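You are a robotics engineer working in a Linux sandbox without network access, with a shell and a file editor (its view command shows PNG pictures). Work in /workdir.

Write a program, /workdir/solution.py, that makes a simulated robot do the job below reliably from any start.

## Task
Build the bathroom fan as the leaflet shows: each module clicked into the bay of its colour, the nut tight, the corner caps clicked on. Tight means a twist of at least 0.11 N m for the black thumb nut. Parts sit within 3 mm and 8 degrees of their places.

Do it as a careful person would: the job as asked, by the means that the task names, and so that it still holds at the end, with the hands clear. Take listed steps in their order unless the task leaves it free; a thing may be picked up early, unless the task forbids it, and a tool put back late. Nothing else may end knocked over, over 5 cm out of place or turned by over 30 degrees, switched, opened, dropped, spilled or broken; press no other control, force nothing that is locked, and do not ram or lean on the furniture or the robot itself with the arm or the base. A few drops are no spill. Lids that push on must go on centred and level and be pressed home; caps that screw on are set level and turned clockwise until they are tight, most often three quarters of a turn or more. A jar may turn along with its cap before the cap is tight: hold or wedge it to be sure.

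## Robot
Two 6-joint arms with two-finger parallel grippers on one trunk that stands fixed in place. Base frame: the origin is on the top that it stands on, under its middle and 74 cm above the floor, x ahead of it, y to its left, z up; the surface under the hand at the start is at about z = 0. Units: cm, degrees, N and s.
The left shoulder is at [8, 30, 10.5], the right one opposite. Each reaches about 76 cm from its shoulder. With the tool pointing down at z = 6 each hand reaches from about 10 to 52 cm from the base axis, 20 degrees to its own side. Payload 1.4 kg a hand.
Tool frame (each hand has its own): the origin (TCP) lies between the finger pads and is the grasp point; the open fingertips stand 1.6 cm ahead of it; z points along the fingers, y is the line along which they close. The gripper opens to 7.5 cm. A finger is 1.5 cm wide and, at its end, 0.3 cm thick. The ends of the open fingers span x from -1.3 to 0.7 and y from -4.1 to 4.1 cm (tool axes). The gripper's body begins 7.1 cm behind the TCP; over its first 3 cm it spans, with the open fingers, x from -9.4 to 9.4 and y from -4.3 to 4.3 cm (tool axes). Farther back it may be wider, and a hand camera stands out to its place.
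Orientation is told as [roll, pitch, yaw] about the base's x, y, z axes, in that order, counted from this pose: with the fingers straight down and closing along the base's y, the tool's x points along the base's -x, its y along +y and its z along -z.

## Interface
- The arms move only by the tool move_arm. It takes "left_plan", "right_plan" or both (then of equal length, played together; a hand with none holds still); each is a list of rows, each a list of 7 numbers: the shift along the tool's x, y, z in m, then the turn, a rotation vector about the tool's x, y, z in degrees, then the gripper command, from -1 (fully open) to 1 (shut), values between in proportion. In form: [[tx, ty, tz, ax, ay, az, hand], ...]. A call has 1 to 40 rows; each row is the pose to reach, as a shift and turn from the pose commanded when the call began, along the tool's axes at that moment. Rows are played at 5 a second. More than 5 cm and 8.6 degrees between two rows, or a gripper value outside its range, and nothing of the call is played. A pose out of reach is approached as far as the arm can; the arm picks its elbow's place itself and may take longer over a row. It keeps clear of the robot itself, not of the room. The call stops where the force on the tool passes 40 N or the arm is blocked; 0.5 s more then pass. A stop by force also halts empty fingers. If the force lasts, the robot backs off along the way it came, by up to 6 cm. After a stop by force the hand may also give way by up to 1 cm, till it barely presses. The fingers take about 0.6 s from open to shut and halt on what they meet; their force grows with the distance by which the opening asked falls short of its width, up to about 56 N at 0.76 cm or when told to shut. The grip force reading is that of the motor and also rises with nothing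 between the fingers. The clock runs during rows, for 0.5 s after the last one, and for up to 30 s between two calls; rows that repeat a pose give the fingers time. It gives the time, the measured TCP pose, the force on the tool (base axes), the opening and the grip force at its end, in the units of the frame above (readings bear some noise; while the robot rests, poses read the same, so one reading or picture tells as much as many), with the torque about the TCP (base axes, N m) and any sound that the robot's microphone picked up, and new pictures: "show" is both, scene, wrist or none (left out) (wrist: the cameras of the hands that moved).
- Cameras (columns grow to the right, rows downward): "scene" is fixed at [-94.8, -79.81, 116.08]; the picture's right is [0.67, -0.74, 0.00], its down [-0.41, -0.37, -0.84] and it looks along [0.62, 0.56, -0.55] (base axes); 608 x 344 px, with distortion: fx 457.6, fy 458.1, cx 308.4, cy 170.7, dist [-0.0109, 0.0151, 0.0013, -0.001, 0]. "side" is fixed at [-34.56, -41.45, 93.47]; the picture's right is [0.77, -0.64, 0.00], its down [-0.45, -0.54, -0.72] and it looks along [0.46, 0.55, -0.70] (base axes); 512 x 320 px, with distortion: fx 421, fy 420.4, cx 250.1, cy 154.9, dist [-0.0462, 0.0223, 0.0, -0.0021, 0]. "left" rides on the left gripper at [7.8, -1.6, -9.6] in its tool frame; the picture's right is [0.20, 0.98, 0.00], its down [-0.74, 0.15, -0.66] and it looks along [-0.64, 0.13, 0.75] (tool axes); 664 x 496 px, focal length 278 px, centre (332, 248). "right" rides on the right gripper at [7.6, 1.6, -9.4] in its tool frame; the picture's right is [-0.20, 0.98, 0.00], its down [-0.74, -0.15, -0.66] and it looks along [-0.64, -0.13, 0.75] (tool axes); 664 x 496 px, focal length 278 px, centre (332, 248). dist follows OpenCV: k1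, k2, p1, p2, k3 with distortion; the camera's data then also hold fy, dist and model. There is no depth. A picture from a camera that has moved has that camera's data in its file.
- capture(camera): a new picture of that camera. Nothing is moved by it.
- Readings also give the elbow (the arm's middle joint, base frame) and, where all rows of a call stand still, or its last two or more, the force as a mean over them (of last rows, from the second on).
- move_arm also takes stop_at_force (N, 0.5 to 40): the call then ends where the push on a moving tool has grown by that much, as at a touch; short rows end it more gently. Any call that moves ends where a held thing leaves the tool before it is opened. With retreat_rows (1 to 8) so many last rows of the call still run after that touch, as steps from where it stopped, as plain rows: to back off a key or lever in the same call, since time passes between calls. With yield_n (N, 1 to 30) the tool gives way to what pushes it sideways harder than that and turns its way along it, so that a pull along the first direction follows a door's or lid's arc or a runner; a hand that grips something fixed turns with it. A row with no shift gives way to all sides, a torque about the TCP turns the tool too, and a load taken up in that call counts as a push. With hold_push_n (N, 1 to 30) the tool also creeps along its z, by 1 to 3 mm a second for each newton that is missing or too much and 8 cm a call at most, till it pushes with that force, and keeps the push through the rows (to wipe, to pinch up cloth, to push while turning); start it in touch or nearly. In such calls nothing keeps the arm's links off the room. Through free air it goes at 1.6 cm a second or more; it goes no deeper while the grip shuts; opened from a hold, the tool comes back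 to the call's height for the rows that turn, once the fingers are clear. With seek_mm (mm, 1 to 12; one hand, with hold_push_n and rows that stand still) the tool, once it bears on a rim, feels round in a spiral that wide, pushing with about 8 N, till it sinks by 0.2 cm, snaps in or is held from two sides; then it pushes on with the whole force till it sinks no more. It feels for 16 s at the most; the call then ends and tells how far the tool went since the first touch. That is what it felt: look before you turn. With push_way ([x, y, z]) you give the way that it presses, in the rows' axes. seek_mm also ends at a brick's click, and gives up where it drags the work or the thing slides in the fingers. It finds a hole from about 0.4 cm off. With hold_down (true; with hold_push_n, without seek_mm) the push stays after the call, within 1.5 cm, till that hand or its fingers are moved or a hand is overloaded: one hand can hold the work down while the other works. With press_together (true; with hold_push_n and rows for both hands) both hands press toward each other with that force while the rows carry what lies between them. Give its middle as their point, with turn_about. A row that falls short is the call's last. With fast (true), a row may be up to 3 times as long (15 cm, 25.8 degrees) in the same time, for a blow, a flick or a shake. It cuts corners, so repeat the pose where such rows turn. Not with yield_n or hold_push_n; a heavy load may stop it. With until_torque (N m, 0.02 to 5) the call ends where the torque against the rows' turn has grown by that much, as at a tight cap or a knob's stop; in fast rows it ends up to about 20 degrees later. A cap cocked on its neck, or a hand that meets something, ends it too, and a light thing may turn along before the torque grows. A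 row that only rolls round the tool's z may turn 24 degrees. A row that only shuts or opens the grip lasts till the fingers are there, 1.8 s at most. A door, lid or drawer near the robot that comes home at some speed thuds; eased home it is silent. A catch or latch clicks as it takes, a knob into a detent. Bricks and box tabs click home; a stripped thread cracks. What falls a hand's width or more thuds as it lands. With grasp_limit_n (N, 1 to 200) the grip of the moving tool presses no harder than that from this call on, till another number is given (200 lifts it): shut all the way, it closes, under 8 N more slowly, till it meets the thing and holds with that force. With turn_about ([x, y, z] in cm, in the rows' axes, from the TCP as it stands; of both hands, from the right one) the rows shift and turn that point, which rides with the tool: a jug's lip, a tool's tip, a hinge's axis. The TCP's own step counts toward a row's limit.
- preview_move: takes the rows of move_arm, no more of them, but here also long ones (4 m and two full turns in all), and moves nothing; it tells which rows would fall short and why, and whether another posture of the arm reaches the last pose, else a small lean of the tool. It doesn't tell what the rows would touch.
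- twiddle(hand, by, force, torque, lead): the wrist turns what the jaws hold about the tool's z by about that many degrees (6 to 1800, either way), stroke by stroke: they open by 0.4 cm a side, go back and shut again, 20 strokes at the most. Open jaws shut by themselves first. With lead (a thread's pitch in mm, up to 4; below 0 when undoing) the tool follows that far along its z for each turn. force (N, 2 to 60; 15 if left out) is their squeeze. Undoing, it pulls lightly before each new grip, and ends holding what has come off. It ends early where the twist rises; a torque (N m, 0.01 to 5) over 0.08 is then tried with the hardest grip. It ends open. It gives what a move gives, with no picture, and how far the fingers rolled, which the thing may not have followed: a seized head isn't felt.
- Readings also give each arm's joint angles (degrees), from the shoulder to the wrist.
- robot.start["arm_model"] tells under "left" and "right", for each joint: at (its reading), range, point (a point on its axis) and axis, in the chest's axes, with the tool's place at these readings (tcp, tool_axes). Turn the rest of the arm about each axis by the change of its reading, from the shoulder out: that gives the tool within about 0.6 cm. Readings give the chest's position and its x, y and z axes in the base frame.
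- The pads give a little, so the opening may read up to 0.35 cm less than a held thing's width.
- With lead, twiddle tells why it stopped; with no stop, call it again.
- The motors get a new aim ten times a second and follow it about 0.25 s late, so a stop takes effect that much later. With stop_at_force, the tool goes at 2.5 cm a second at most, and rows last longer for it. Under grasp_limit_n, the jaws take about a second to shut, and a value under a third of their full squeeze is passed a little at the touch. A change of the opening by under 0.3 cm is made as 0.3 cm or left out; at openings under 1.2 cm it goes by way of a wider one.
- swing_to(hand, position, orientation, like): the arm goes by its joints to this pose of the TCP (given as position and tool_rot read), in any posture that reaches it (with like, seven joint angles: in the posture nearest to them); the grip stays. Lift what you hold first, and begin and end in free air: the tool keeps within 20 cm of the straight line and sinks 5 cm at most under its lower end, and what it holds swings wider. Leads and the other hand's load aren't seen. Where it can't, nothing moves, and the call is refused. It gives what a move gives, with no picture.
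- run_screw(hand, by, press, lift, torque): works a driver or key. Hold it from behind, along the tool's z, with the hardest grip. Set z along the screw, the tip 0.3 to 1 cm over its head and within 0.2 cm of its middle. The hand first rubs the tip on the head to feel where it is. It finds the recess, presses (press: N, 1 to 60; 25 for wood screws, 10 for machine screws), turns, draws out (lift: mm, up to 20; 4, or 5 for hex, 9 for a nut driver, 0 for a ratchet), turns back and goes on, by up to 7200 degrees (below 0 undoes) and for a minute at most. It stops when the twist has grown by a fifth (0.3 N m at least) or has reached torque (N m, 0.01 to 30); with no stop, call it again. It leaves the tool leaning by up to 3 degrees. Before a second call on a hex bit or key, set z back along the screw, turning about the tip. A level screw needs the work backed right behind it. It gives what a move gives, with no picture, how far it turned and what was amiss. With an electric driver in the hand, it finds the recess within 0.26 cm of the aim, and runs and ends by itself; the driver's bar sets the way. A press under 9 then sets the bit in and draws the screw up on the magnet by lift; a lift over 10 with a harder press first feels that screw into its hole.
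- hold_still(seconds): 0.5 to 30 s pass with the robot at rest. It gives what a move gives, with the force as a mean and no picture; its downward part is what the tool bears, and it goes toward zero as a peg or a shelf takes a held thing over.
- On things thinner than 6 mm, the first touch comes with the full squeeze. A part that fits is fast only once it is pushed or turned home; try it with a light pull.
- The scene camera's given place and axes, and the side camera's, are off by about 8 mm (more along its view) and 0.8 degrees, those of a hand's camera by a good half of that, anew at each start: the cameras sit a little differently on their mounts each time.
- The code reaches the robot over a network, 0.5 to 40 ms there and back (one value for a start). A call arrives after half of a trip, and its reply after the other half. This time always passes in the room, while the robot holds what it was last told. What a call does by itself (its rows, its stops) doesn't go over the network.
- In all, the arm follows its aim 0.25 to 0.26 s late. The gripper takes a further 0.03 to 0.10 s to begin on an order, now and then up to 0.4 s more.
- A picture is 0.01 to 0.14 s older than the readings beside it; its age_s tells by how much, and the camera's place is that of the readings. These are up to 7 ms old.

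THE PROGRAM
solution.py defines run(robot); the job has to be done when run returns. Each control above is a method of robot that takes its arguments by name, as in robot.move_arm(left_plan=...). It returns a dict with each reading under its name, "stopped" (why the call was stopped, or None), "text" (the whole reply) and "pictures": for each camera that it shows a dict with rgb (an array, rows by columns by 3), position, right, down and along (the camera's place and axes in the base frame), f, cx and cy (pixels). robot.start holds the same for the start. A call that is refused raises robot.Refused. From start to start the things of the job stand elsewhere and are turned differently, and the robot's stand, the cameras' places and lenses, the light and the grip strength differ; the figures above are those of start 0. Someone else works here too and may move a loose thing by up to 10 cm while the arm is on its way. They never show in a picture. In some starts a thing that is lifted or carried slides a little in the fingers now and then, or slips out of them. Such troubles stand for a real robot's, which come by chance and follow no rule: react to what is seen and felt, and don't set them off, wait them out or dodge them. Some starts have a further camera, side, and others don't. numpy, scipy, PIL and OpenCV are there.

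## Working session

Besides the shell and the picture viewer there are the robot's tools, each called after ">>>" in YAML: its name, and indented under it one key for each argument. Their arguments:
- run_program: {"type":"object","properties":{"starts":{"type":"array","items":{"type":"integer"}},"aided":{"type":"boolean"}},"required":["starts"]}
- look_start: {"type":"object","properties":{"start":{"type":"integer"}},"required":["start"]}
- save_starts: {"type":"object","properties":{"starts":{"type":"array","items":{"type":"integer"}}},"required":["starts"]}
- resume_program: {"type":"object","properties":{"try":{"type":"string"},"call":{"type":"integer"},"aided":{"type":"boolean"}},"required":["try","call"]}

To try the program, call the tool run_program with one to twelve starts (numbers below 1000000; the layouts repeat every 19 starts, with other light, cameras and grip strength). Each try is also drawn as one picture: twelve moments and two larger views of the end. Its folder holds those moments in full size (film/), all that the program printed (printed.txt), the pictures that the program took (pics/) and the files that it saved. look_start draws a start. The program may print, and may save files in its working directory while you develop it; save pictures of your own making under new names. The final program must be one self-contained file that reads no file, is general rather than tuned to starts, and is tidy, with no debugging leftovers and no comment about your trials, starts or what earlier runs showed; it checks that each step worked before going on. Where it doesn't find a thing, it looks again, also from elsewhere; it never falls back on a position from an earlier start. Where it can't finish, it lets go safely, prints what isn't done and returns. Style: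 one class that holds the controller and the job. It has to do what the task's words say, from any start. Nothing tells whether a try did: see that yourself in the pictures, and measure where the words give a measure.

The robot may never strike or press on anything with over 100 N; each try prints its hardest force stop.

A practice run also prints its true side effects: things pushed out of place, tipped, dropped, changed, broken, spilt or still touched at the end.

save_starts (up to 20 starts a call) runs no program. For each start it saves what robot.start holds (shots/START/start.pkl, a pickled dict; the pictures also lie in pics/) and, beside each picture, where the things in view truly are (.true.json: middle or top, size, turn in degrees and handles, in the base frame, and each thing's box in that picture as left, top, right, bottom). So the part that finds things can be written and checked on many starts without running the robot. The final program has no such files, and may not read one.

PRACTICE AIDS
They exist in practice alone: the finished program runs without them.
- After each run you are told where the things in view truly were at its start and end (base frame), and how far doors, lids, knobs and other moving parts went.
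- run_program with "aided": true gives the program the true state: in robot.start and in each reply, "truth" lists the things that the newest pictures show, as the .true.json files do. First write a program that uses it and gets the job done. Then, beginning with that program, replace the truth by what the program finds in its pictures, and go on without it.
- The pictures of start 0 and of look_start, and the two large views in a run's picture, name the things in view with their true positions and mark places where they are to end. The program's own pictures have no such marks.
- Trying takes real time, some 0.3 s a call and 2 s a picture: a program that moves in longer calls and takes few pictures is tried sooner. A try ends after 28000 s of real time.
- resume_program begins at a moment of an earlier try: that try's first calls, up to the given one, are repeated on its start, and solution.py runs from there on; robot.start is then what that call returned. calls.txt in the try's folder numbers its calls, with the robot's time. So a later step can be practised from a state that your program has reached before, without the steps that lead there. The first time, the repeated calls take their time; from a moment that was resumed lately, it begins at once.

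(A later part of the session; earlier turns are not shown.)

```bash
cd /workdir && sed -n 62,100p src/b_arm.py; cat src/c_see.py
```

```text
        elbow = bend + np.arctan2(-FOREARM[0], FOREARM[1])
        others = [shoulder, elbow, pitch + np.pi - shoulder - elbow, np.arcsin(np.clip(-rest[..., 1, 2], -1, 1)),
                  np.arctan2(rest[..., 1, 0], rest[..., 1, 1])]
        return np.stack([bearing, *np.degrees(others)], -1)

    @staticmethod
    def levers(posture):
        """How far the weight hangs out from shoulder, elbow and wrist, counted from a middling posture."""
        shoulder, elbow, wrist = np.moveaxis(np.radians(np.cumsum(posture[..., 1:4], -1)), -1, 0)
        hand, forearm = np.sin(wrist), np.sin(elbow - 0.24) - 1
        return np.stack([np.sin(shoulder) + 0.7 * forearm + 0.2 * hand, forearm + 0.3 * hand, hand], -1)

    def true_base(self, arm):
        return twisted(arm.base, np.r_[self.estimate[arm.unknowns][:5], 0])

    def joint_errors(self, arm, posture):
        known = self.estimate[arm.unknowns]
        errors = np.zeros_like(posture) + known[5:11]
        errors[..., 1:4] += known[11:14] * self.levers(posture)
        return errors

    def frames(self, arm, posture):
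        """Where the joints and the tool truly are at these readings."""
        return self.chain(self.true_base(arm), posture + self.joint_errors(arm, posture))

    def tool(self, arm, posture=None):
        return self.frames(arm, arm.posture if posture is None else posture)[-1]

    def true_mount(self, arm):
        return twisted(arm.mount, self.estimate[arm.unknowns][14:])

    def posture_for(self, arm, pose):
        angles = self.joints_for(np.linalg.inv(self.true_base(arm)) @ pose)
        return angles - self.joint_errors(arm, angles - self.joint_errors(arm, angles))

    @staticmethod
    def leeway(arm, posture):
        """The least angle by which a joint stays off its end."""
        spare = np.minimum(posture - arm.limits[:, 0], arm.limits[:, 1] - posture).min(-1)
    # ------------------------------------------------------------------ fitting shapes to pictures

    def view_of(self, arm, reply):
        """A hand camera's picture with the readings that go with it."""
        picture = reply["pictures"][arm.name]
        rgb = np.asarray(picture["rgb"], np.float32)
        return self.placed(Record(arm=arm, posture=arm.posture, width=arm.width, load=arm.load, f=picture["f"],
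                                  centre=np.array([picture["cx"], picture["cy"]]) - 0.5, rgb=rgb, image=self.vivid(rgb)))

    @staticmethod
    def vivid(rgb):
        """The picture with its shadows lifted and its colours made stronger, so that faint edges show."""
        lifted = 255 * (rgb / 255) ** 0.7
        return 2 * lifted - lifted.mean(2, keepdims=True)

    def placed(self, view):
        view.tool = self.tool(view.arm, view.posture)
        view.camera = view.tool @ self.true_mount(view.arm)
        return view

    def fixed_view(self, picture):
        """A picture of a fixed camera, freed of its distortion."""
        centre = np.array([picture["cx"], picture["cy"]]) - 0.5
        lens = np.array([[picture["f"], 0, centre[0]], [0, picture.get("fy", picture["f"]), centre[1]], [0, 0, 1]])
        rgb = cv2.undistort(np.asarray(picture["rgb"], np.float32), lens, np.array(picture.get("dist", [0.0] * 5)))
        return Record(arm=None, camera=self.stated_camera(picture), f=picture["f"], centre=centre, rgb=rgb)

    @staticmethod
    def pixels(view, points):
        inside = (points - view.camera[:3, 3]) @ view.camera[:3, :3]
        return view.f * inside[..., :2] / np.maximum(inside[..., 2:], 0.01) + view.centre

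    @staticmethod
    def sample(image, pixels):
        flat = pixels.reshape(-1, 2).astype(np.float32)
        rows = np.resize(flat, (-(-len(flat) // 1000), 1000, 2))
        values = cv2.remap(image, rows, None, cv2.INTER_LINEAR, borderMode=cv2.BORDER_REPLICATE)
        return values.reshape((-1,) + image.shape[2:])[:len(flat)].reshape(pixels.shape[:-1] + image.shape[2:])

    @staticmethod
    def in_frame(view, pixels, margin=3):
        return ((pixels > margin) & (pixels < np.array(view.rgb.shape[1::-1]) - 1 - margin)).all(-1)

    @staticmethod
    def drum_edges(eye, radius, top, rims, sign=0):
        """The edges of an upright cylinder; its far rim, near rim and foot, if given, have radii of their own."""
        facing, across = np.arctan2(eye[1], eye[0]), np.arccos(min(radius / np.hypot(*eye[:2]), 0.9))
        edges = [arc([0, 0, top], rims[0], 24, sign, facing + np.pi, np.pi - across),
                 arc([0, 0, top], rims[1], 12, 0, facing, across)]
        edges += [arc([0, 0, 0], foot, 14, sign, facing, 0.9 * across) for foot in rims[2:]]
        for side in (1, -1) if across > 0.7 else ():
            x, y = radius * np.cos(facing + side * across), radius * np.sin(facing + side * across)
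            edges.append(line([x, y, top - 1.3], [x, y, top], 4, side * sign))
        return edges

    @staticmethod
    def box_edges(eye, centre, half, top, sign=0, chamfer=0.0):
        """The outline of a box."""
        edges = []
        upper, lower = list(sides(centre, half, top)), list(sides(centre, half - chamfer, 0))
        facing = [(eye - start) @ outward > 0 for start, _, outward in upper]
        for k in range(4):
            start, end, _ = lower[k] if facing[k] else upper[k]
            edges.append(line(start, end, int(4 * np.linalg.norm(end - start)) + 2, sign))
            if facing[k] != facing[k - 1]:
                edges.append(line(lower[k][0], upper[k][0], 4, sign if facing[k - 1] else -sign, 0.25))
        return edges

    @staticmethod
    def past_drum(eye, points, radius, top):
        """Which points beside an upright cylinder the eye sees past it."""
        way = points + (eye - points) * np.linspace(0, 1, 12)[:, None, None] * (top - points[:, 2:]) / (eye[2] - points[:, 2:])
        return (np.hypot(way[..., 0], way[..., 1]) > radius).all(0)

    def motor_edges(self, eye):
        facing, across = np.arctan2(eye[1], eye[0]), np.arccos(min(2.06 / np.hypot(*eye[:2]), 0.9))
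        edges = self.drum_edges(eye, 2.08, 3.55, (1.99, 2.02, 2.06))
        edges += [arc([0, 0, z], 2.07, 16, 0, facing, 0.85 * across) for z in COPPER_BAND]
        for side in (1, -1):
            lug = np.vstack(self.box_edges(eye, np.array([side * LUG.middle, 0]), LUG.half, LUG.top, 1))
            edges.append(lug[self.past_drum(eye, lug[:, :3], 2.0, 3.6)])
        return edges

    def housing_edges(self, eye):
        edges = [line(start, end, 26, -1, 0.2) for start, end, _ in sides(0, 8, PLATE)]
        fitted = [part.kind for part in self.parts if part.fitted]
        for name, centre in BAYS.items():
            half = np.array(KINDS[name].half)
            for (start, end, outward), (outer_start, outer_end, _) in zip(sides(centre, half + 0.035, BAY_WALL),
                                                                          sides(centre, half + 0.224, BAY_WALL)):
                towards = (eye - start) @ outward
                if towards < -0.5:
                    edges.append(line(outer_start, outer_end, 5, -1))
                if name not in fitted and towards > 0.5:
                    edges.append(line(start, end, 8, 1, 0.2))
                elif name not in fitted:
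                    edges.append(line(start - [0, 0, 0.47], end - [0, 0, 0.47], 4, 1, 0.35))
        facing = np.arctan2(eye[1], eye[0])
        edges.append(arc([0, 0, PLATE], 4.6, 30, 1, facing, 1.4))
        if "motor" not in fitted:
            deep = np.vstack([arc([0, 0, 1.13], 4.6, 24, 1, facing + np.pi, 1.2)]
                             + [arc([0, 0, CUP_RIM], radius, 16, sign, middle, 1.25)
                                for radius, sign in ((2.44, -1), (2.11, 1)) for middle in (np.pi / 2, -np.pi / 2)])
            at_rim = eye + (deep[:, :3] - eye) * (eye[2] - PLATE) / (eye[2] - deep[:, 2:3])
            edges.append(deep[np.hypot(at_rim[:, 0], at_rim[:, 1]) < 4.45])
        return edges

    @staticmethod
    def grille_edges(eye):
        edges = [line(start, end, 20, -1, 0.1) for start, end, outward in sides(0, 8, GRILLE_FACE)
                 if (eye - start) @ outward < 0]
        edges += [line(start, end, 10, 0, 0.1) for start, end, outward in sides(0, 8, GRILLE_FACE)
                  if (eye - start) @ outward >= 0]
        for half, sign in ((5.15, 1), (4.65, -1), (4.2, 1), (3.75, -1), (3.3, 1), (2.85, -1)):
            for start, end, outward in sides(0, half, GRILLE_FACE):
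                if sign * (eye - start) @ outward > 0:
                    middle = (start + end) / 2
                    edges += [line(start, middle, 5, sign, 0.2), line(middle, end, 5, sign, 0.2)]
        return edges

    def edges(self, kind, eye):
        """Samples on the edges that a thing shows to an eye placed so in the thing's own frame."""
        if kind == "housing":
            return np.vstack(self.housing_edges(eye))
        if kind == "grille":
            return np.vstack(self.grille_edges(eye))
        if kind == "motor":
            return np.vstack(self.motor_edges(eye))
        if kind == "impeller":
            near = np.arctan2(eye[1], eye[0])
            return np.vstack(self.drum_edges(eye, 1.62, 2.4, (1.6, 1.6))
                             + [arc([0, 0, 2.4], 0.465, 7, 1, near, 1.4), arc([0, 0, 2.4], 0.37, 7, 1, near + np.pi, 1.4)])
        if kind == "nut":
            return np.vstack(self.drum_edges(eye, 1.1, 1.4, (1.07, 1.065, 1.01), 1))
        if kind == "cap":
            return np.vstack(self.drum_edges(eye, 0.775, 1.4, (0.758, 0.773, 0.73)))
        return np.vstack(self.box_edges(eye, 0, np.array(KINDS[kind].half) - 0.025, KINDS[kind].top, int(kind == "black"), 0.03))

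    def turned_to_lugs(self, view, pose):
        """The motor's pose, turned so that its lugs lie where the view is darkest."""
        yaws = np.arange(0, 360, 2.0)
        face = np.stack(grid([2.2, 2.4], [-0.1, 0.1], [0.3, 0.7, 1.1]), 1)
        points = carried(turn("z", yaws), face).reshape(-1, 3)
        seen = self.past_drum(np.linalg.solve(pose, view.camera[:, 3])[:3], points, 2.1, 3.6)
        points = carried(pose, points)
        seen &= self.unhidden(view.camera[:3, 3], points, [hull_planes(carried(view.tool, corners))
                                                           for corners in self.hand_solids(view.width)])
        shade = np.log(self.sample(view.rgb, self.pixels(view, points)).max(1) + 8)
        darkness = np.where(seen, np.median(shade[seen]) - shade - 0.3, 0).reshape(2, len(yaws) // 2, -1).sum((0, 2))
        return pose @ turn("z", yaws[np.argmax(darkness)])

    @staticmethod
    def hand_solids(width):
        """The hand as convex bodies in the tool's frame."""
        (tip, knee, shoulder), back = FINGER_FRONT, FINGER_BACK
        pieces = [[tip, knee, back[0], back[1], back[0] + [0, 0.2, 0], back[1] + [0, 0.5, 0]],
                  [knee, shoulder, back[1], back[3], back[1] + [0, 0.5, 0], back[3] + [0, 2.2, 0],
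                   [0.7, 2.5, -7.0], [-5.5, 2.5, -7.0]]]
        solids = [np.stack(grid([-7.8, 0.9], [-4.9, 4.9], [-11.0, -6.1]), 1)]
        for piece, side in itertools.product(pieces, (1, -1)):
            corners = np.vstack([piece, np.multiply(piece, [1, 0, 1])])
            solids.append((corners + [0, width / 2, 0]) * [1, side, 1])
        return solids

    def screens(self, view, subject):
        """The planes of the convex bodies that may hide a thing in a view."""
        solids = [carried(view.tool, corners) for corners in self.hand_solids(view.width)]
        for thing in self.parts + [self.housing]:
            held = view.load is not None and view.load.part is thing
            pose = view.tool @ view.load.pose if held else thing.pose
            if pose is None or thing is subject or (view.load is not None and view.load.part is subject):
                continue
            if thing is self.housing and subject.fitted:
                continue
            if thing.fitted or held or thing is self.housing or thing.kind in ("motor", "grille"):
                solids += [carried(pose, block_corners(block)) for block in BLOCKS[thing.kind]]
        return [hull_planes(corners) for corners in solids]

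    @staticmethod
    def unhidden(eye, points, screens, margin=0.06):
        """Which points the eye sees past all the bodies."""
        seen, rays = np.ones(len(points), bool), points - eye
        for planes in screens:
            rate = rays @ planes[:, :3].T
            when = (margin - planes[:, :3] @ eye - planes[:, 3]) / np.where(np.abs(rate) < 1e-9, 1e-9, rate)
            enters = np.where(rate < 0, when, -np.inf).max(1)
            leaves = np.where(rate >= 0, when, np.inf).min(1)
            seen &= ~((enters < leaves) & (enters < 1) & (leaves > 0))
        return seen

    def visible_edges(self, view, thing, pose, screens):
        """The edge samples that the view shows, and their share of all."""
        edges = self.edges(thing.kind, np.linalg.solve(pose, view.camera[:, 3])[:3])
        if view.load is not None and view.load.part is thing:
            edges = np.vstack([edges, view.load.lettering])
        points = carried(pose, edges[:, :3])
        seen = self.in_frame(view, self.pixels(view, points)) & self.unhidden(view.camera[:3, 3], points, screens)
        return edges[seen], seen.mean()

    def projected(self, view, edges, pose):
        """The samples' places in the picture and their normals there."""
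        pixels = self.pixels(view, carried(pose, edges[:, :3]))
        along = self.pixels(view, carried(pose, edges[:, :3] + 0.01 * edges[:, 3:6])) - pixels
        along /= np.linalg.norm(along, axis=-1, keepdims=True) + 1e-12
        return pixels, along[..., ::-1] * [-1, 1]

    @staticmethod
    def pixel_slopes(view, edges, pose, normals):
        """How far each sample moves along its normal for a twist of the pose."""
        points = carried(pose, edges[:, :3])
        inside = (points - view.camera[:3, 3]) @ view.camera[:3, :3]
        slope = np.c_[normals, -(normals * inside[:, :2]).sum(1) / inside[:, 2]] * view.f / inside[:, 2:]
        slope = slope @ view.camera[:3, :3].T
        return np.c_[slope, np.radians(np.cross(points - pose[:3, 3], slope))]

    @staticmethod
    def edge_maps(image, slack):
        """The strength of edges within so many pixels: rising in 16 directions, then either way in 8."""
        smooth = cv2.GaussianBlur(image, (0, 0), 0.9)
        dx, dy = (cv2.Sobel(smooth, -1, k, 1 - k, ksize=1) for k in (1, 0))
        slopes = [dx * float(np.cos(angle)) + dy * float(np.sin(angle)) for angle in np.arange(8) * np.pi / 8]
        sizes = np.sqrt([cv2.transform(slope * slope, np.ones((1, 3))) for slope in slopes])
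        strength = np.maximum(sizes - np.roll(sizes, 4, 0), 0)
        strength /= strength + 20
        rising = np.array([cv2.transform(slope, np.ones((1, 3))) >= 0 for slope in slopes])
        disc = cv2.getStructuringElement(cv2.MORPH_ELLIPSE, (2 * slack + 1,) * 2)
        return np.array([cv2.blur(cv2.dilate(layer, disc), (slack | 1, slack | 1))
                         for layer in (*(strength * rising), *(strength * ~rising), *strength)])

    def best_match(self, view, edges, poses, slack):
        """The one of many poses at which the edges lie best on the picture's."""
        pixels, normals = self.projected(view, edges, poses)
        pixels = np.clip(pixels.round().astype(int), 0, np.array(view.rgb.shape[1::-1]) - 1)
        low, high = np.maximum(pixels.min((0, 1)) - 4, 0), pixels.max((0, 1)) + 5
        maps = self.edge_maps(view.image[low[1]:high[1], low[0]:high[0]], slack)
        way = np.round(np.arctan2(normals[..., 1], normals[..., 0]) * 8 / np.pi).astype(int) + 8 * (edges[:, 6] < 0)
        layer = np.where(edges[:, 6] == 0, 16 + way % 8, way % 16)
        return poses[np.argmax(maps[layer, pixels[..., 1] - low[1], pixels[..., 0] - low[0]].mean(1))]

    def search(self, view, edges, pose, doubt):
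        """Looks for the edges, from coarse to fine, in all directions in which the pose is in doubt."""
        edges = edges[::1 + len(edges) // 120]
        slopes, root = self.pixel_slopes(view, edges, pose, self.projected(view, edges, pose)[1]), np.linalg.cholesky(doubt)
        _, sizes, axes = np.linalg.svd(slopes @ root / len(edges) ** 0.5, full_matrices=False)
        reach = 2.8 * sizes
        while reach.max() > 1.6:
            step = next(step for step in 1.2 ** np.arange(1, 40) if np.prod(2 * (reach / step).round() + 1) < 6000)
            counts = (reach / step).round()
            offsets = np.stack(grid(*[np.arange(-count, count + 1) for count in counts]), 1) * step / (sizes + 1e-9)
            twists = offsets[np.linalg.norm(offsets, axis=1) < 4.2] @ axes @ root.T
            poses = shift(*(pose[:3, 3] + twists[:, :3]).T)
            poses[:, :3, :3] = Rotation.from_rotvec(twists[:, 3:], degrees=True).as_matrix() @ pose[:3, :3]
            pose, reach = self.best_match(view, edges, poses, int(0.75 * step)), np.minimum(reach, 1.1 * step)
        return pose

    def edge_offsets(self, view, pixels, normals, signs, reach):
        """How far along its normal each sample finds an edge, and that edge's contrast."""
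        steps = np.arange(-reach - 1.25, reach + 1.3, 0.5)
        spots = pixels[:, None] + normals[:, None] * steps[:, None]
        along = (normals[:, ::-1] * [1, -1])[:, None]
        profile = sum(self.sample(view.image, spots + k * along) for k in (-1, -0.33, 0.33, 1)) / 4
        change, steps = profile[:, 3:] - profile[:, :-3], (steps[3:] + steps[:-3]) / 2
        contrast = np.linalg.norm(change, axis=2) * (change.sum(2) * signs[:, None] >= 0)
        before, here, after = contrast[:, :-2], contrast[:, 1:-1], contrast[:, 2:]
        peaks = here * (here >= before) * (here > after)
        pick = np.arange(len(pixels)), np.argmax(peaks * np.exp(-0.5 * (steps[1:-1] / reach) ** 2), 1)
        bend = np.minimum(before[pick] - 2 * here[pick] + after[pick], -1e-6)
        return steps[1:-1][pick[1]] + 0.25 * np.clip((before[pick] - after[pick]) / bend, -2, 2), peaks[pick]

    def refine(self, view, edges, pose, expected, doubt, reaches, swell=0.025):
        """Fits a pose to the picture's edges.

        "doubt" is the covariance of its twist from the expected one; the outline may look larger or smaller by "swell".
        """
        prior, radial = block_diag(np.linalg.inv(doubt), 1), edges[:, :3] - edges[:, :3].mean(0)
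        radial *= swell / np.linalg.norm(radial, axis=1).mean()
        for reach in reaches:
            pixels, normals = self.projected(view, edges, pose)
            offsets, contrast = self.edge_offsets(view, pixels, normals, edges[:, 6], reach)
            jacobian, step = self.pixel_slopes(view, edges, pose, normals), np.zeros(7)
            jacobian = np.c_[jacobian, (jacobian[:, :3] @ pose[:3, :3] * radial).sum(1)]
            for scale in (reach, reach / 2, reach / 3):
                weight = np.clip((contrast - 5) / 25, 0, 1) / (1 + ((offsets - jacobian @ step) / scale) ** 2) ** 2
                known = 4 * (jacobian.T * weight) @ jacobian + prior
                step = np.linalg.solve(known, 4 * jacobian.T @ (weight * offsets) + prior[:, :6] @ twist_between(pose, expected))
            pose = twisted(pose, step[:6])
        agree = (np.abs(offsets - jacobian @ step) < 0.8) & (contrast > 9)
        return Record(pose=pose, information=np.linalg.inv(np.linalg.inv(known)[:6, :6]) - prior[:6, :6],
                      quality=agree.mean(), count=agree.sum(), view=view)

    def match(self, view, thing, expected, doubt):
        """The best fit of a thing's shape near its expected pose; None if too little of it is in view."""
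        screens, pose = self.screens(view, thing), expected
        for reaches in (None, (3, 2), (1.5, 1.5)):
            edges, share = self.visible_edges(view, thing, pose, screens)
            if len(edges) < 14:
                return None
            if reaches is None:
                pose = self.search(view, edges, pose, doubt)
            else:
                fit = self.refine(view, edges, pose, expected, doubt, reaches)
                pose, fit.share = fit.pose, share
        return fit

    # ------------------------------------------------------------------ calibration

    def sensitivity(self, view, point):
        """How a point seen in a view moves with the unknowns of its arm, and its doubt from the joints' play."""
        joints = self.jacobian(view.arm, view.posture, point)
        slide, axes = np.eye(6, 3), view.tool[:3, :3]
        full = np.zeros((6, len(self.estimate)))
        full[:, view.arm.unknowns] = np.hstack([
            slide, hinge_twists(np.eye(3)[:2], view.arm.base[:3, 3], point), joints,
            joints[:, 1:4] * self.levers(view.posture), slide @ axes, hinge_twists(axes.T, view.camera[:3, 3], point)])
        return full, (joints * JOINT_PLAY ** 2) @ joints.T + np.diag([0.02] * 3 + [0.05] * 3) ** 2

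    def doubt_about(self, view, thing, pose):
        """The covariance of the twist by which a view shows a standing thing off its true pose."""
        slope, play = self.sensitivity(view, pose[:3, 3])
        if thing is self.housing:
            slope[[0, 1, 5], [0, 1, 2]] = -1
        return slope @ self.covariance @ slope.T + play

    def calibrate(self, fit=None, thing=None):
        """Adds a sighting, and fits the housing's place and the arms' errors to all sightings."""
        if fit is not None:
            noise = np.linalg.inv(fit.information + np.diag([1e-2] * 3 + [1e-3] * 3))
            self.sightings.append(Record(view=Record(arm=fit.view.arm, posture=fit.view.posture), thing=thing,
                                         relative=np.linalg.solve(fit.view.camera, fit.pose), noise=noise))
        prior = np.diag(np.r_[[1e-3] * 3, ARM_DOUBT ** -2, ARM_DOUBT ** -2])
        for _ in range(3 if len(self.sightings) < 8 else 1):
            information, pull = prior.copy(), -prior @ np.r_[0, 0, 0, self.estimate[3:]]
            for arm in self.arms:
                mount = slice(arm.unknowns.stop - 6, arm.unknowns.stop)
                for found, weight in arm.fingers:
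                    information[mount, mount] += weight / len(arm.fingers) ** 0.5
                    pull[mount] += weight @ (found - self.estimate[mount]) / len(arm.fingers) ** 0.5
                at_home = self.placed(Record(arm=arm, posture=arm.home))
                slope = self.sensitivity(at_home, at_home.tool[:3, 3])[0][:3]
                slope[:, mount] = 0
                information += slope.T @ slope / HOME_DOUBT ** 2
                pull += slope.T @ (self.chain(arm.base, arm.home)[-1] - at_home.tool)[:3, 3] / HOME_DOUBT ** 2
            for sighting in self.sightings:
                pose = self.placed(sighting.view).camera @ sighting.relative
                slope, play = self.sensitivity(sighting.view, pose[:3, 3])
                if sighting.thing is self.housing:
                    slope[[0, 1, 5], [0, 1, 2]] = -1
                    error, rows = twist_between(pose, self.housing.pose), list(range(6))
                else:
                    error = twist_between(pose, shift(z=-pose[2, 3]) @ upright(pose))
                    rows = [2, 3, 4] if sighting.thing.kind == "grille" else [2]
                weight = np.linalg.inv((sighting.noise + play)[np.ix_(rows, rows)])
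                if sighting is not self.sightings[-1]:
                    weight /= 1 + error[rows] @ weight @ error[rows] / (4 * len(rows))
                information += slope[rows].T @ weight @ slope[rows]
                pull += slope[rows].T @ weight @ error[rows]
            self.covariance = np.linalg.inv(information)
            self.estimate = self.estimate + self.covariance @ pull
            if self.housing.pose is not None:
                self.housing.pose = shift(*self.estimate[:2]) @ turn("z", self.estimate[2])
        for part in self.parts:
            if part.fitted:
                part.pose = self.housing.pose @ part.seat

    def measure_fingers(self, view):
        """Finds how the camera sits on the hand from the outline of the wide open fingers."""
        if len(view.arm.fingers) > 2:
            return None
        edges = []
        for side in (1, -1):
            front, back = ((points + [0, FULL_OPENING / 2, 0]) * [1, side, 1] for points in (FINGER_FRONT, FINGER_BACK))
            edges += [line(front[0], front[1], 14, -side, 0.1), line(front[1], front[2], 14, -side, 0.1),
                      line(back[0], front[0] - [0, 0.25 * side, 0], 4, -side, 0.25), line(back[1], back[0], 8, -side)]
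        edges = np.vstack(edges)
        arm = view.arm
        in_tool = Record(**{**vars(view), "camera": arm.mount})
        at_camera, doubt = shift(*arm.mount[:3, 3]), np.diag(ARM_DOUBT[14:] ** 2)
        edges[:, :3] -= arm.mount[:3, 3]
        fit = self.refine(in_tool, edges, self.search(in_tool, edges, at_camera, 2 * doubt), at_camera, doubt, (3, 2, 1.5), 0)
        if fit.quality > 0.6:
            weight = np.linalg.inv(np.linalg.inv(fit.information + 1e-3 * np.eye(6)) + np.diag([.03] * 3 + [.3] * 3) ** 2)
            arm.fingers.append((-twist_between(at_camera, fit.pose), weight))
            self.calibrate()
            self.placed(view)
        return fit

    def sight_housing(self, view):
        """Looks for the housing in a view, learns from it, and gives the fit or None."""
        if any(sighting.thing is self.housing for sighting in self.sightings):
            guesses = [(self.housing.pose, 2 * self.doubt_about(view, self.housing, self.housing.pose))]
        else:
            guesses = [(pose, np.diag([0.8, 0.8, 1.5, 2.5, 2.5, 3.0]) ** 2) for score, pose in self.spot_bays(view) if score > 1.3]
        for pose, doubt in guesses:
            fit = self.match(view, self.housing, pose, doubt)
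            if fit and fit.quality > 0.65 and fit.count > (60 if self.sightings else 130):
                if not self.sightings:
                    self.housing.pose = shift(*fit.pose[:2, 3]) @ turn("z", heading(fit.pose))
                    self.estimate[:3] = *fit.pose[:2, 3], heading(fit.pose)
                self.calibrate(fit, self.housing)
                return fit
        return None
```

```bash
cd /workdir && cat src/d_chart.py src/e_find.py
```

```text
    # ------------------------------------------------------------------ charting the table

    def overhead(self, view, layers, height, step=1):
        """A picture, or layers made from it, as it falls on the map at that height; zero outside of it."""
        size = step * CELL
        to_world = np.array([[0, size, MAP_CORNER[0]], [size, 0, MAP_CORNER[1]], [0, 0, height], [0, 0, 1]])
        lens = np.array([[view.f, 0, view.centre[0]], [0, view.f, view.centre[1]], [0, 0, 1]])
        mapping = lens @ np.linalg.inv(view.camera)[:3] @ to_world
        rows, columns = np.indices([count // step for count in MAP_SHAPE], np.float32)
        x, y, depth = np.float32(mapping[:, 0, None, None] * columns + mapping[:, 1, None, None] * rows
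                                 + mapping[:, 2, None, None])
        x[depth < 1] = -1e4
        return cv2.remap(layers, x / np.maximum(depth, 1), y / np.maximum(depth, 1), cv2.INTER_LINEAR)

    def on_chart(self, layer, points):
        return self.sample(np.float32(layer), (points[..., :2] - MAP_CORNER)[..., ::-1])

    def past_hand(self, view):
        """Which pixels of a view don't show the hand or its load."""
        clear = np.ones(view.rgb.shape[:2], np.uint8)
        solids = self.hand_solids(view.width) if view.arm else []
        if view.arm and view.load:
            solids += [carried(view.load.pose, block_corners(block)) for block in BLOCKS[view.load.part.kind]]
        for corners in solids:
            outline = np.clip(self.pixels(view, carried(view.tool, corners)), -1e4, 1e4).astype(np.int32)
            cv2.fillConvexPoly(clear, cv2.convexHull(outline), 0)
        return cv2.erode(clear, disc(5)) > 0

    def find_table(self, view):
        """Notes in a view which pixels show bare table: smooth patches of the tint that known table has."""
        view.tints = cv2.transform(np.log(cv2.GaussianBlur(view.rgb, (0, 0), 1.0) + 6), TINTS)
        view.clear = self.past_hand(view)
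        slopes = np.dstack([cv2.Sobel(view.tints, -1, k, 1 - k, scale=1 / 8) * np.float32([1, 2, 3]) for k in (0, 1)])
        rows, columns = np.indices(view.clear.shape)
        rays = np.dstack([columns - view.centre[0], rows - view.centre[1], 0 * rows + view.f]) @ view.camera[:3, :3].T
        rays /= np.linalg.norm(rays, axis=2, keepdims=True)
        ground = view.camera[:3, 3] - rays * view.camera[2, 3] / np.minimum(rays[..., 2:], -0.35)
        smooth = view.clear & (np.linalg.norm(slopes, axis=2) < 0.045) & (rays[..., 2] < -0.35)
        known = self.on_chart(self.table, ground) > 0.9 if view.arm else np.linalg.norm(ground - [16, 0, 0], axis=2) < 24
        known &= smooth & (np.abs(view.tints[..., 1] - 0.19) < 0.11)
        tint = np.median(view.tints[known], 0) if known.sum() > 500 else None
        if view.arm:
            if known.sum() > 15000 or view.arm.table_tint is None:
                view.arm.table_tint = tint
            tint = view.arm.table_tint
        view.table, view.table_tint = np.zeros(smooth.shape, np.float32), tint
        if tint is not None:
            bright, green, warm = np.moveaxis(view.tints - tint, 2, 0)
            alike = (smooth & (bright > -1.3) & (green + 0.25 * np.maximum(bright, 0) > -0.06) & (green < 0.2)
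                     & (view.tints[..., 1] > 0.04) & (np.abs(warm) < 0.04 + np.maximum(green, 0)))
            _, patches = cv2.connectedComponents(cv2.morphologyEx(np.uint8(alike), cv2.MORPH_OPEN, disc(2)), connectivity=4)
            sizes, overlaps, greens = (np.bincount(patches.ravel(), layer.ravel()) for layer in (alike, known, view.tints[..., 1]))
            good = (overlaps > np.clip(0.25 * sizes, 60, 2500)) | (sizes > view.f) & (greens > max(tint[1] - 0.025, 0.12) * sizes)
            view.table = np.float32(good[patches] & (patches > 0))

    def chart(self, view=None):
        """Adds a view, and works out how far it is from each place to what may stand above each level."""
        if view is not None:
            self.find_table(view)
            self.surveys.append(Record(**{**vars(view), "rgb": None, "image": None, "tints": None}))
        blocked = np.ones((len(LEVELS),) + CHART.shape[:2], np.uint8)
        for survey in self.surveys:
            blur = self.vagueness(self.placed(survey).arm) if survey.arm else 0.015 * survey.camera[2, 3] + 1
            for k, level in enumerate(LEVELS):
                if level < survey.camera[2, 3] - 4:
                    blocked[k:] &= 1 - cv2.erode(np.uint8(self.overhead(survey, survey.table, level, 4) > 0.7), disc(blur))
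        self.table = blocked[0] == 0
        blocked &= self.block_distance(self.obstacles(), np.dstack([CHART, 0 * self.table])) > 1.5
        for arm in self.arms:
            blocked[2:] &= np.linalg.norm(CHART - arm.base[:2, 3], axis=2) > 15
        self.margins = []
        for layer, least in zip(blocked, (0, 1.5, 3.5, 3.5)):
            layer = cv2.morphologyEx(layer, cv2.MORPH_OPEN, disc(least))
            outside, inside = (cv2.distanceTransform(mask, cv2.DIST_L2, 5) for mask in (1 - layer, layer))
            self.margins.append(np.where(layer, 0.5 - inside, outside - 0.5))

    def unexplored_distance(self, points):
        """How far points are from the unexplored parts, taken as sheer walls and as slopes like the leaflet's."""
        beside = [self.on_chart(margin, points) for margin in self.margins]
        height = points[..., 2]
        sheer = np.min([np.where((aside > 0) & (height > top), np.hypot(aside, height - top), np.maximum(aside, height - top))
                        for aside, top in zip(beside[1:], LEVELS[2:] + (np.inf,))], 0)
        return sheer, np.max([sheer, height - TALLEST, (height + 1.4 * beside[2]) / 1.72], 0)
    # ------------------------------------------------------------------ choosing views

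    def lookouts(self, arm, count=24000):
        """A wide choice of postures to take pictures from."""
        low, high = [-140, 14, 7, -12, -25, -110], [140, 54, 36, 35, 25, 110]
        bearing, out, up, tilt, lean, roll = np.random.default_rng(0).uniform(low, high, (count, 6)).T
        bends = np.tile(self.in_plane(arm, *(values[:count // 24] for values in (out, up, tilt))), (24, 1))
        postures = np.c_[bearing, bends, lean, roll]
        return postures[self.leeway(arm, postures) > 4]

    def in_free_view(self, arm, postures, points):
        """For each posture, which of the points the camera sees past the open hand, and from how far."""
        tool = self.tool(arm, postures)
        eye = (tool @ self.true_mount(arm))[:, None, :3, 3]
        rays = np.float32(points - eye) @ np.float32(tool[:, :3, :3])
        ahead, aside = (np.degrees(np.arctan2(sign * rays[..., k], rays[..., 2])) for k, sign in ((0, -1), (1, arm.side)))
        free = (ahead > 4) & (aside > -38) & (aside < 42) & ((ahead < 33) | (ahead < 50) & (np.abs(aside - 8) < 14))
        distance = np.linalg.norm(rays, axis=-1)
        return free & (eye[..., 2] - points[..., 2] > 0.55 * distance), distance

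    def vagueness(self, arm):
        """How far the hand may be from where it is believed to be."""
        return 2.0 / (1 + sum(sighting.view.arm is arm for sighting in self.sightings))

    def safest(self, arm, postures):
        """Those of the postures, not looked from before, that keep clear of all, or else nearest to the known."""
        for survey in self.surveys:
            if survey.arm is arm:
                postures = postures[np.abs(postures - survey.posture).max(1) > 12]
        if not len(postures):
            return postures
        room = self.clearance(arm, postures, FULL_OPENING)
        wary = np.where(room.all > 2 + self.vagueness(arm), room.wary, -np.inf)
        return postures[wary > min(1.5, max(np.sort(wary)[-12:][0], -12))]

    def view_from(self, arm, postures):
        """Takes a picture from the first of the postures that the arm can get to; None if there is none."""
        self.engage(arm)
        if arm.grip > -1:
            self.set_opening(arm, FULL_OPENING)
        for posture in postures[:8]:
            reply = self.travel(arm, posture, look=True)
            if reply is not None:
                return self.view_of(arm, reply)
        return None

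    def facing(self, arm, point, nearest, farthest):
        """Safe postures from which the camera sees a point from so far, past what stands on the table."""
        free, distance = self.in_free_view(arm, arm.lookouts, point[None])
        postures = arm.lookouts[(free & (distance > nearest) & (distance < farthest))[:, 0]][:900]
        eyes = (self.tool(arm, postures) @ self.true_mount(arm))[:, None, :3, 3]
        lines = point + (eyes - point) * np.linspace(0.25, 0.9, 10)[:, None]
        trunk = np.array([(*arm.base[:2, 3], 0, 0, 0, 4.6, 30.0)])
        return self.safest(arm, postures[self.block_distance(np.vstack([self.obstacles(), trunk]), lines).min(1) > 1.5])

    def arms_near(self, point):
        """The arms, the one that is handier for that point first."""
        return sorted(self.arms, key=lambda arm: max(np.linalg.norm(arm.base[:2, 3] - point[:2]), 42) - 6 * (arm is self.worker))

    def explore(self):
        """Takes the picture that shows most of what is still worth a look; None if nothing is."""
        from_table = cv2.distanceTransform(np.uint8(~self.table), cv2.DIST_L2, 3)
        worth = self.curiosity * np.where(self.table, 0.1, np.exp(-from_table / 8))
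        if self.housing.pose is not None:
            worth *= np.exp(-np.linalg.norm(CHART - self.housing.pose[:2, 3], axis=2) / 40)
        points = np.dstack([CHART, 0 * worth])
        worth = cv2.blur(worth * (self.block_distance(self.obstacles(), points) > 0), (3, 3))[1::3, 1::3]
        points, worth = points[1::3, 1::3][worth > 1e-3], worth[worth > 1e-3]
        options = []
        for arm in self.arms:
            postures = self.safest(arm, arm.lookouts[len(self.surveys) % 7::7])
            free, distance = self.in_free_view(arm, postures, points)
            gains = (free & (distance < 44)) @ worth * (1 if arm is self.worker else 0.25)
            gains /= 1 + np.abs(postures - arm.posture).max(1, initial=0) / 300
            options.append((gains.max(initial=0), arm, postures[np.argsort(-gains)]))
        for gain, arm, postures in sorted(options, key=lambda option: -option[0]):
            view = self.view_from(arm, postures) if gain > 0.03 else None
            if view:
                return view
        return None

    def take_in(self, view):
        """Charts what a view shows, and looks for the parts in it."""
        self.chart(view)
        free, distance = self.in_free_view(view.arm, view.posture[None], np.dstack([CHART, 0 * self.table]).reshape(-1, 3))
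        near = (distance < 48).reshape(self.table.shape)
        self.curiosity[near & free.reshape(near.shape)] *= 0.3
        self.curiosity[near & (self.overhead(view, view.table, 0, 4) > 0.7)] *= 0.2
        if self.sightings:
            self.notice(view)

    # ------------------------------------------------------------------ finding the housing

    def spot_bays(self, view, heights=(-3.0, 0.0, 3.0)):
        """The likeliest poses of the housing, judged by the colours of its bays."""
        found = []
        for height in heights:
            image = cv2.blur(self.overhead(view, view.rgb, PLATE + height, 2), (2, 2))
            colours = image / (cv2.dilate(image, np.ones((9, 9))) + 10)
            likeness = {name: np.maximum(1 - np.linalg.norm(colours - np.float32(colour), axis=2) / 0.5, 0)
                        * (0.3 if name == "black" else 1) * image.any(2) for name, colour in BAY_COLOURS.items()}
            for yaw in range(0, 360, 6):
                places = carried(turn("z", yaw), np.array([[*BAYS[name], 0] for name in likeness]))[:, :2]
                score = sum(np.roll(layer, -np.round(place / (2 * CELL)).astype(int), (0, 1))
                            for layer, place in zip(likeness.values(), places))
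                best = np.array(np.unravel_index(np.argmax(score), score.shape))
                found.append((score.max(), shift(*(MAP_CORNER + (best - 0.5) * 2 * CELL), height) @ turn("z", yaw)))
        return sorted(found, key=lambda entry: -entry[0])[:3]

    def find_housing(self, views):
        """Goes to look where these views suggest the housing, then all over, till a hand's camera has it."""
        hints = sorted((self.spot_bays(view, [0.0])[0] for view in views), key=lambda hint: -hint[0])
        places = [pose[:3, 3] + [0, 0, PLATE] for score, pose in hints[:2] if score > 0.9]
        for attempt in range(24):
            view = None
            if attempt < 2 * len(places):
                place = places[attempt // 2]
                arm = self.arms_near(place)[0]
                postures = self.facing(arm, place, 22, 36)
                view = self.view_from(arm, postures[np.argsort(np.abs(postures - arm.posture).max(1))])
            view = view or self.explore()
            if view is None:
                break
            self.measure_fingers(view)
            found = self.sight_housing(view)
            self.take_in(view)
            if found:
                return
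        raise self.Stuck("the housing wasn't found")

    def learn_arm(self, arm, count=6):
        """Views the housing, once for all, from the postures that tell the most about the arm's errors."""
        for _ in range(0 if arm.known else count):
            self.engage(arm)
            postures, worth = self.facing(arm, self.housing.pose[:3, 3] + [0, 0, PLATE + 1], 14, 34)[:200], []
            for posture in postures:
                view = self.placed(Record(arm=arm, posture=posture))
                noise = self.sensitivity(view, self.housing.pose[:3, 3])[1] + np.diag([0.03] * 3 + [0.15] * 3) ** 2
                doubt = self.doubt_about(view, self.housing, self.housing.pose)
                worth.append(np.linalg.slogdet(doubt + noise)[1] - np.linalg.slogdet(noise)[1]
                             - np.abs(posture - arm.posture).max() / 100)
            view = self.view_from(arm, postures[np.argsort(worth)[::-1]])
            if view is None:
                break
            self.measure_fingers(view)
            self.sight_housing(view)
            self.take_in(view)
        arm.known = True

    # ------------------------------------------------------------------ finding the parts

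    def spot_parts(self, view):
        return []

    def sight_part(self, view, part, slack, yaws=(0,)):
        """Looks for a loose part within about so far of its pose, turned by these yaws; gives the fit or None."""
        slope, play = self.sensitivity(view, part.pose[:3, 3])
        doubt = np.diag(slope @ self.covariance @ slope.T + play)
        doubt = np.diag(np.r_[slack ** 2, slack ** 2, doubt[2:5], min(12 * slack, 12) ** 2])
        standing = shift(z=-part.pose[2, 3]) @ upright(part.pose)
        fits = [fit for fit in (self.match(view, part, standing @ turn("z", yaw), doubt) for yaw in yaws) if fit]
        fit = max(fits, key=lambda fit: fit.quality, default=None)
        if fit and part.kind == "motor" and len(yaws) > 1:
            fit = self.match(view, part, self.turned_to_lugs(view, fit.pose), doubt * np.diag([0.1, 0.1, 1, 1, 1, 0.1]))
        return fit if fit and fit.quality > 0.6 else None

    def place_part(self, part, fit):
        relative = np.linalg.solve(fit.view.camera, fit.pose)
        self.calibrate(fit, part)
        part.pose = upright(self.placed(fit.view).camera @ relative)

    def missing(self, kind):
        return [part for part in self.parts if part.kind == kind and part.pose is None]

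    def notice(self, view):
        """Forgets the parts whose places are bare, and follows up what looks like a missing one."""
        for part in self.parts:
            if part.pose is not None and not part.fitted:
                pixels = self.pixels(view, carried(part.pose, arc([0, 0, 0.7], 1.5 * self.vagueness(view.arm), 8)[:, :3]))
                if self.in_frame(view, pixels).all() and self.sample(view.table, pixels).min() > 0.9:
                    self.lose(part, part.pose)
        for lead in self.spot_parts(view):
            twin = next((old for old in self.leads if old.kind == lead.kind
                         and np.linalg.norm(old.pose[:2, 3] - lead.pose[:2, 3]) < 2.5), None)
            if twin is None:
                self.leads.append(lead)
            else:
                twin.pose, twin.score, lead = lead.pose, max(twin.score, lead.score), twin
            if self.missing(lead.kind) and np.linalg.norm(lead.pose[:3, 3] - view.camera[:3, 3]) < 27 + 12 * (lead.kind == "grille"):
                shape = KINDS[lead.kind]
                fit = self.sight_part(view, lead, 0.9, np.arange(0, 360 / shape.folds, 90 if lead.kind == "motor" else 30))
                if fit and fit.quality > 0.7 and fit.share > 0.7:
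                    self.place_part(self.missing(lead.kind)[0], fit)
            self.leads = [lead for lead in self.leads if self.block_distance(self.obstacles(), lead.pose[None, :3, 3])[0] > 0.3]

    def lose(self, part, last_pose):
        """Gives a part up as missing, and has the search begin around where it was."""
        part.pose = None
        self.curiosity += 0.2 + 30 * np.exp(-(np.linalg.norm(CHART - last_pose[:2, 3], axis=2) / 12) ** 2)

    def locate(self, parts, patience):
        """Looks around, in at most so many pictures, till these parts are found; tells whether they are."""
        for _ in range(patience):
            kinds = {part.kind for part in parts if part.pose is None}
            if not kinds:
                break
            leads, view = [lead for lead in self.leads if lead.kind in kinds and lead.score > 0.2], None
            if leads:
                lead = max(leads, key=lambda lead: lead.score)
                lead.score *= 0.5
                point = lead.pose[:3, 3] + [0, 0, 1]
                for arm in self.arms_near(point):
                    postures = self.facing(arm, point, *((22, 34) if lead.kind == "grille" else (14, 24)))
                    view = view or self.view_from(arm, postures[np.argsort(np.abs(postures - arm.posture).max(1))])
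            else:
                view = self.explore()
                if view is None:
                    break
            if view is not None:
                self.take_in(view)
        return all(part.pose is not None for part in parts)
```

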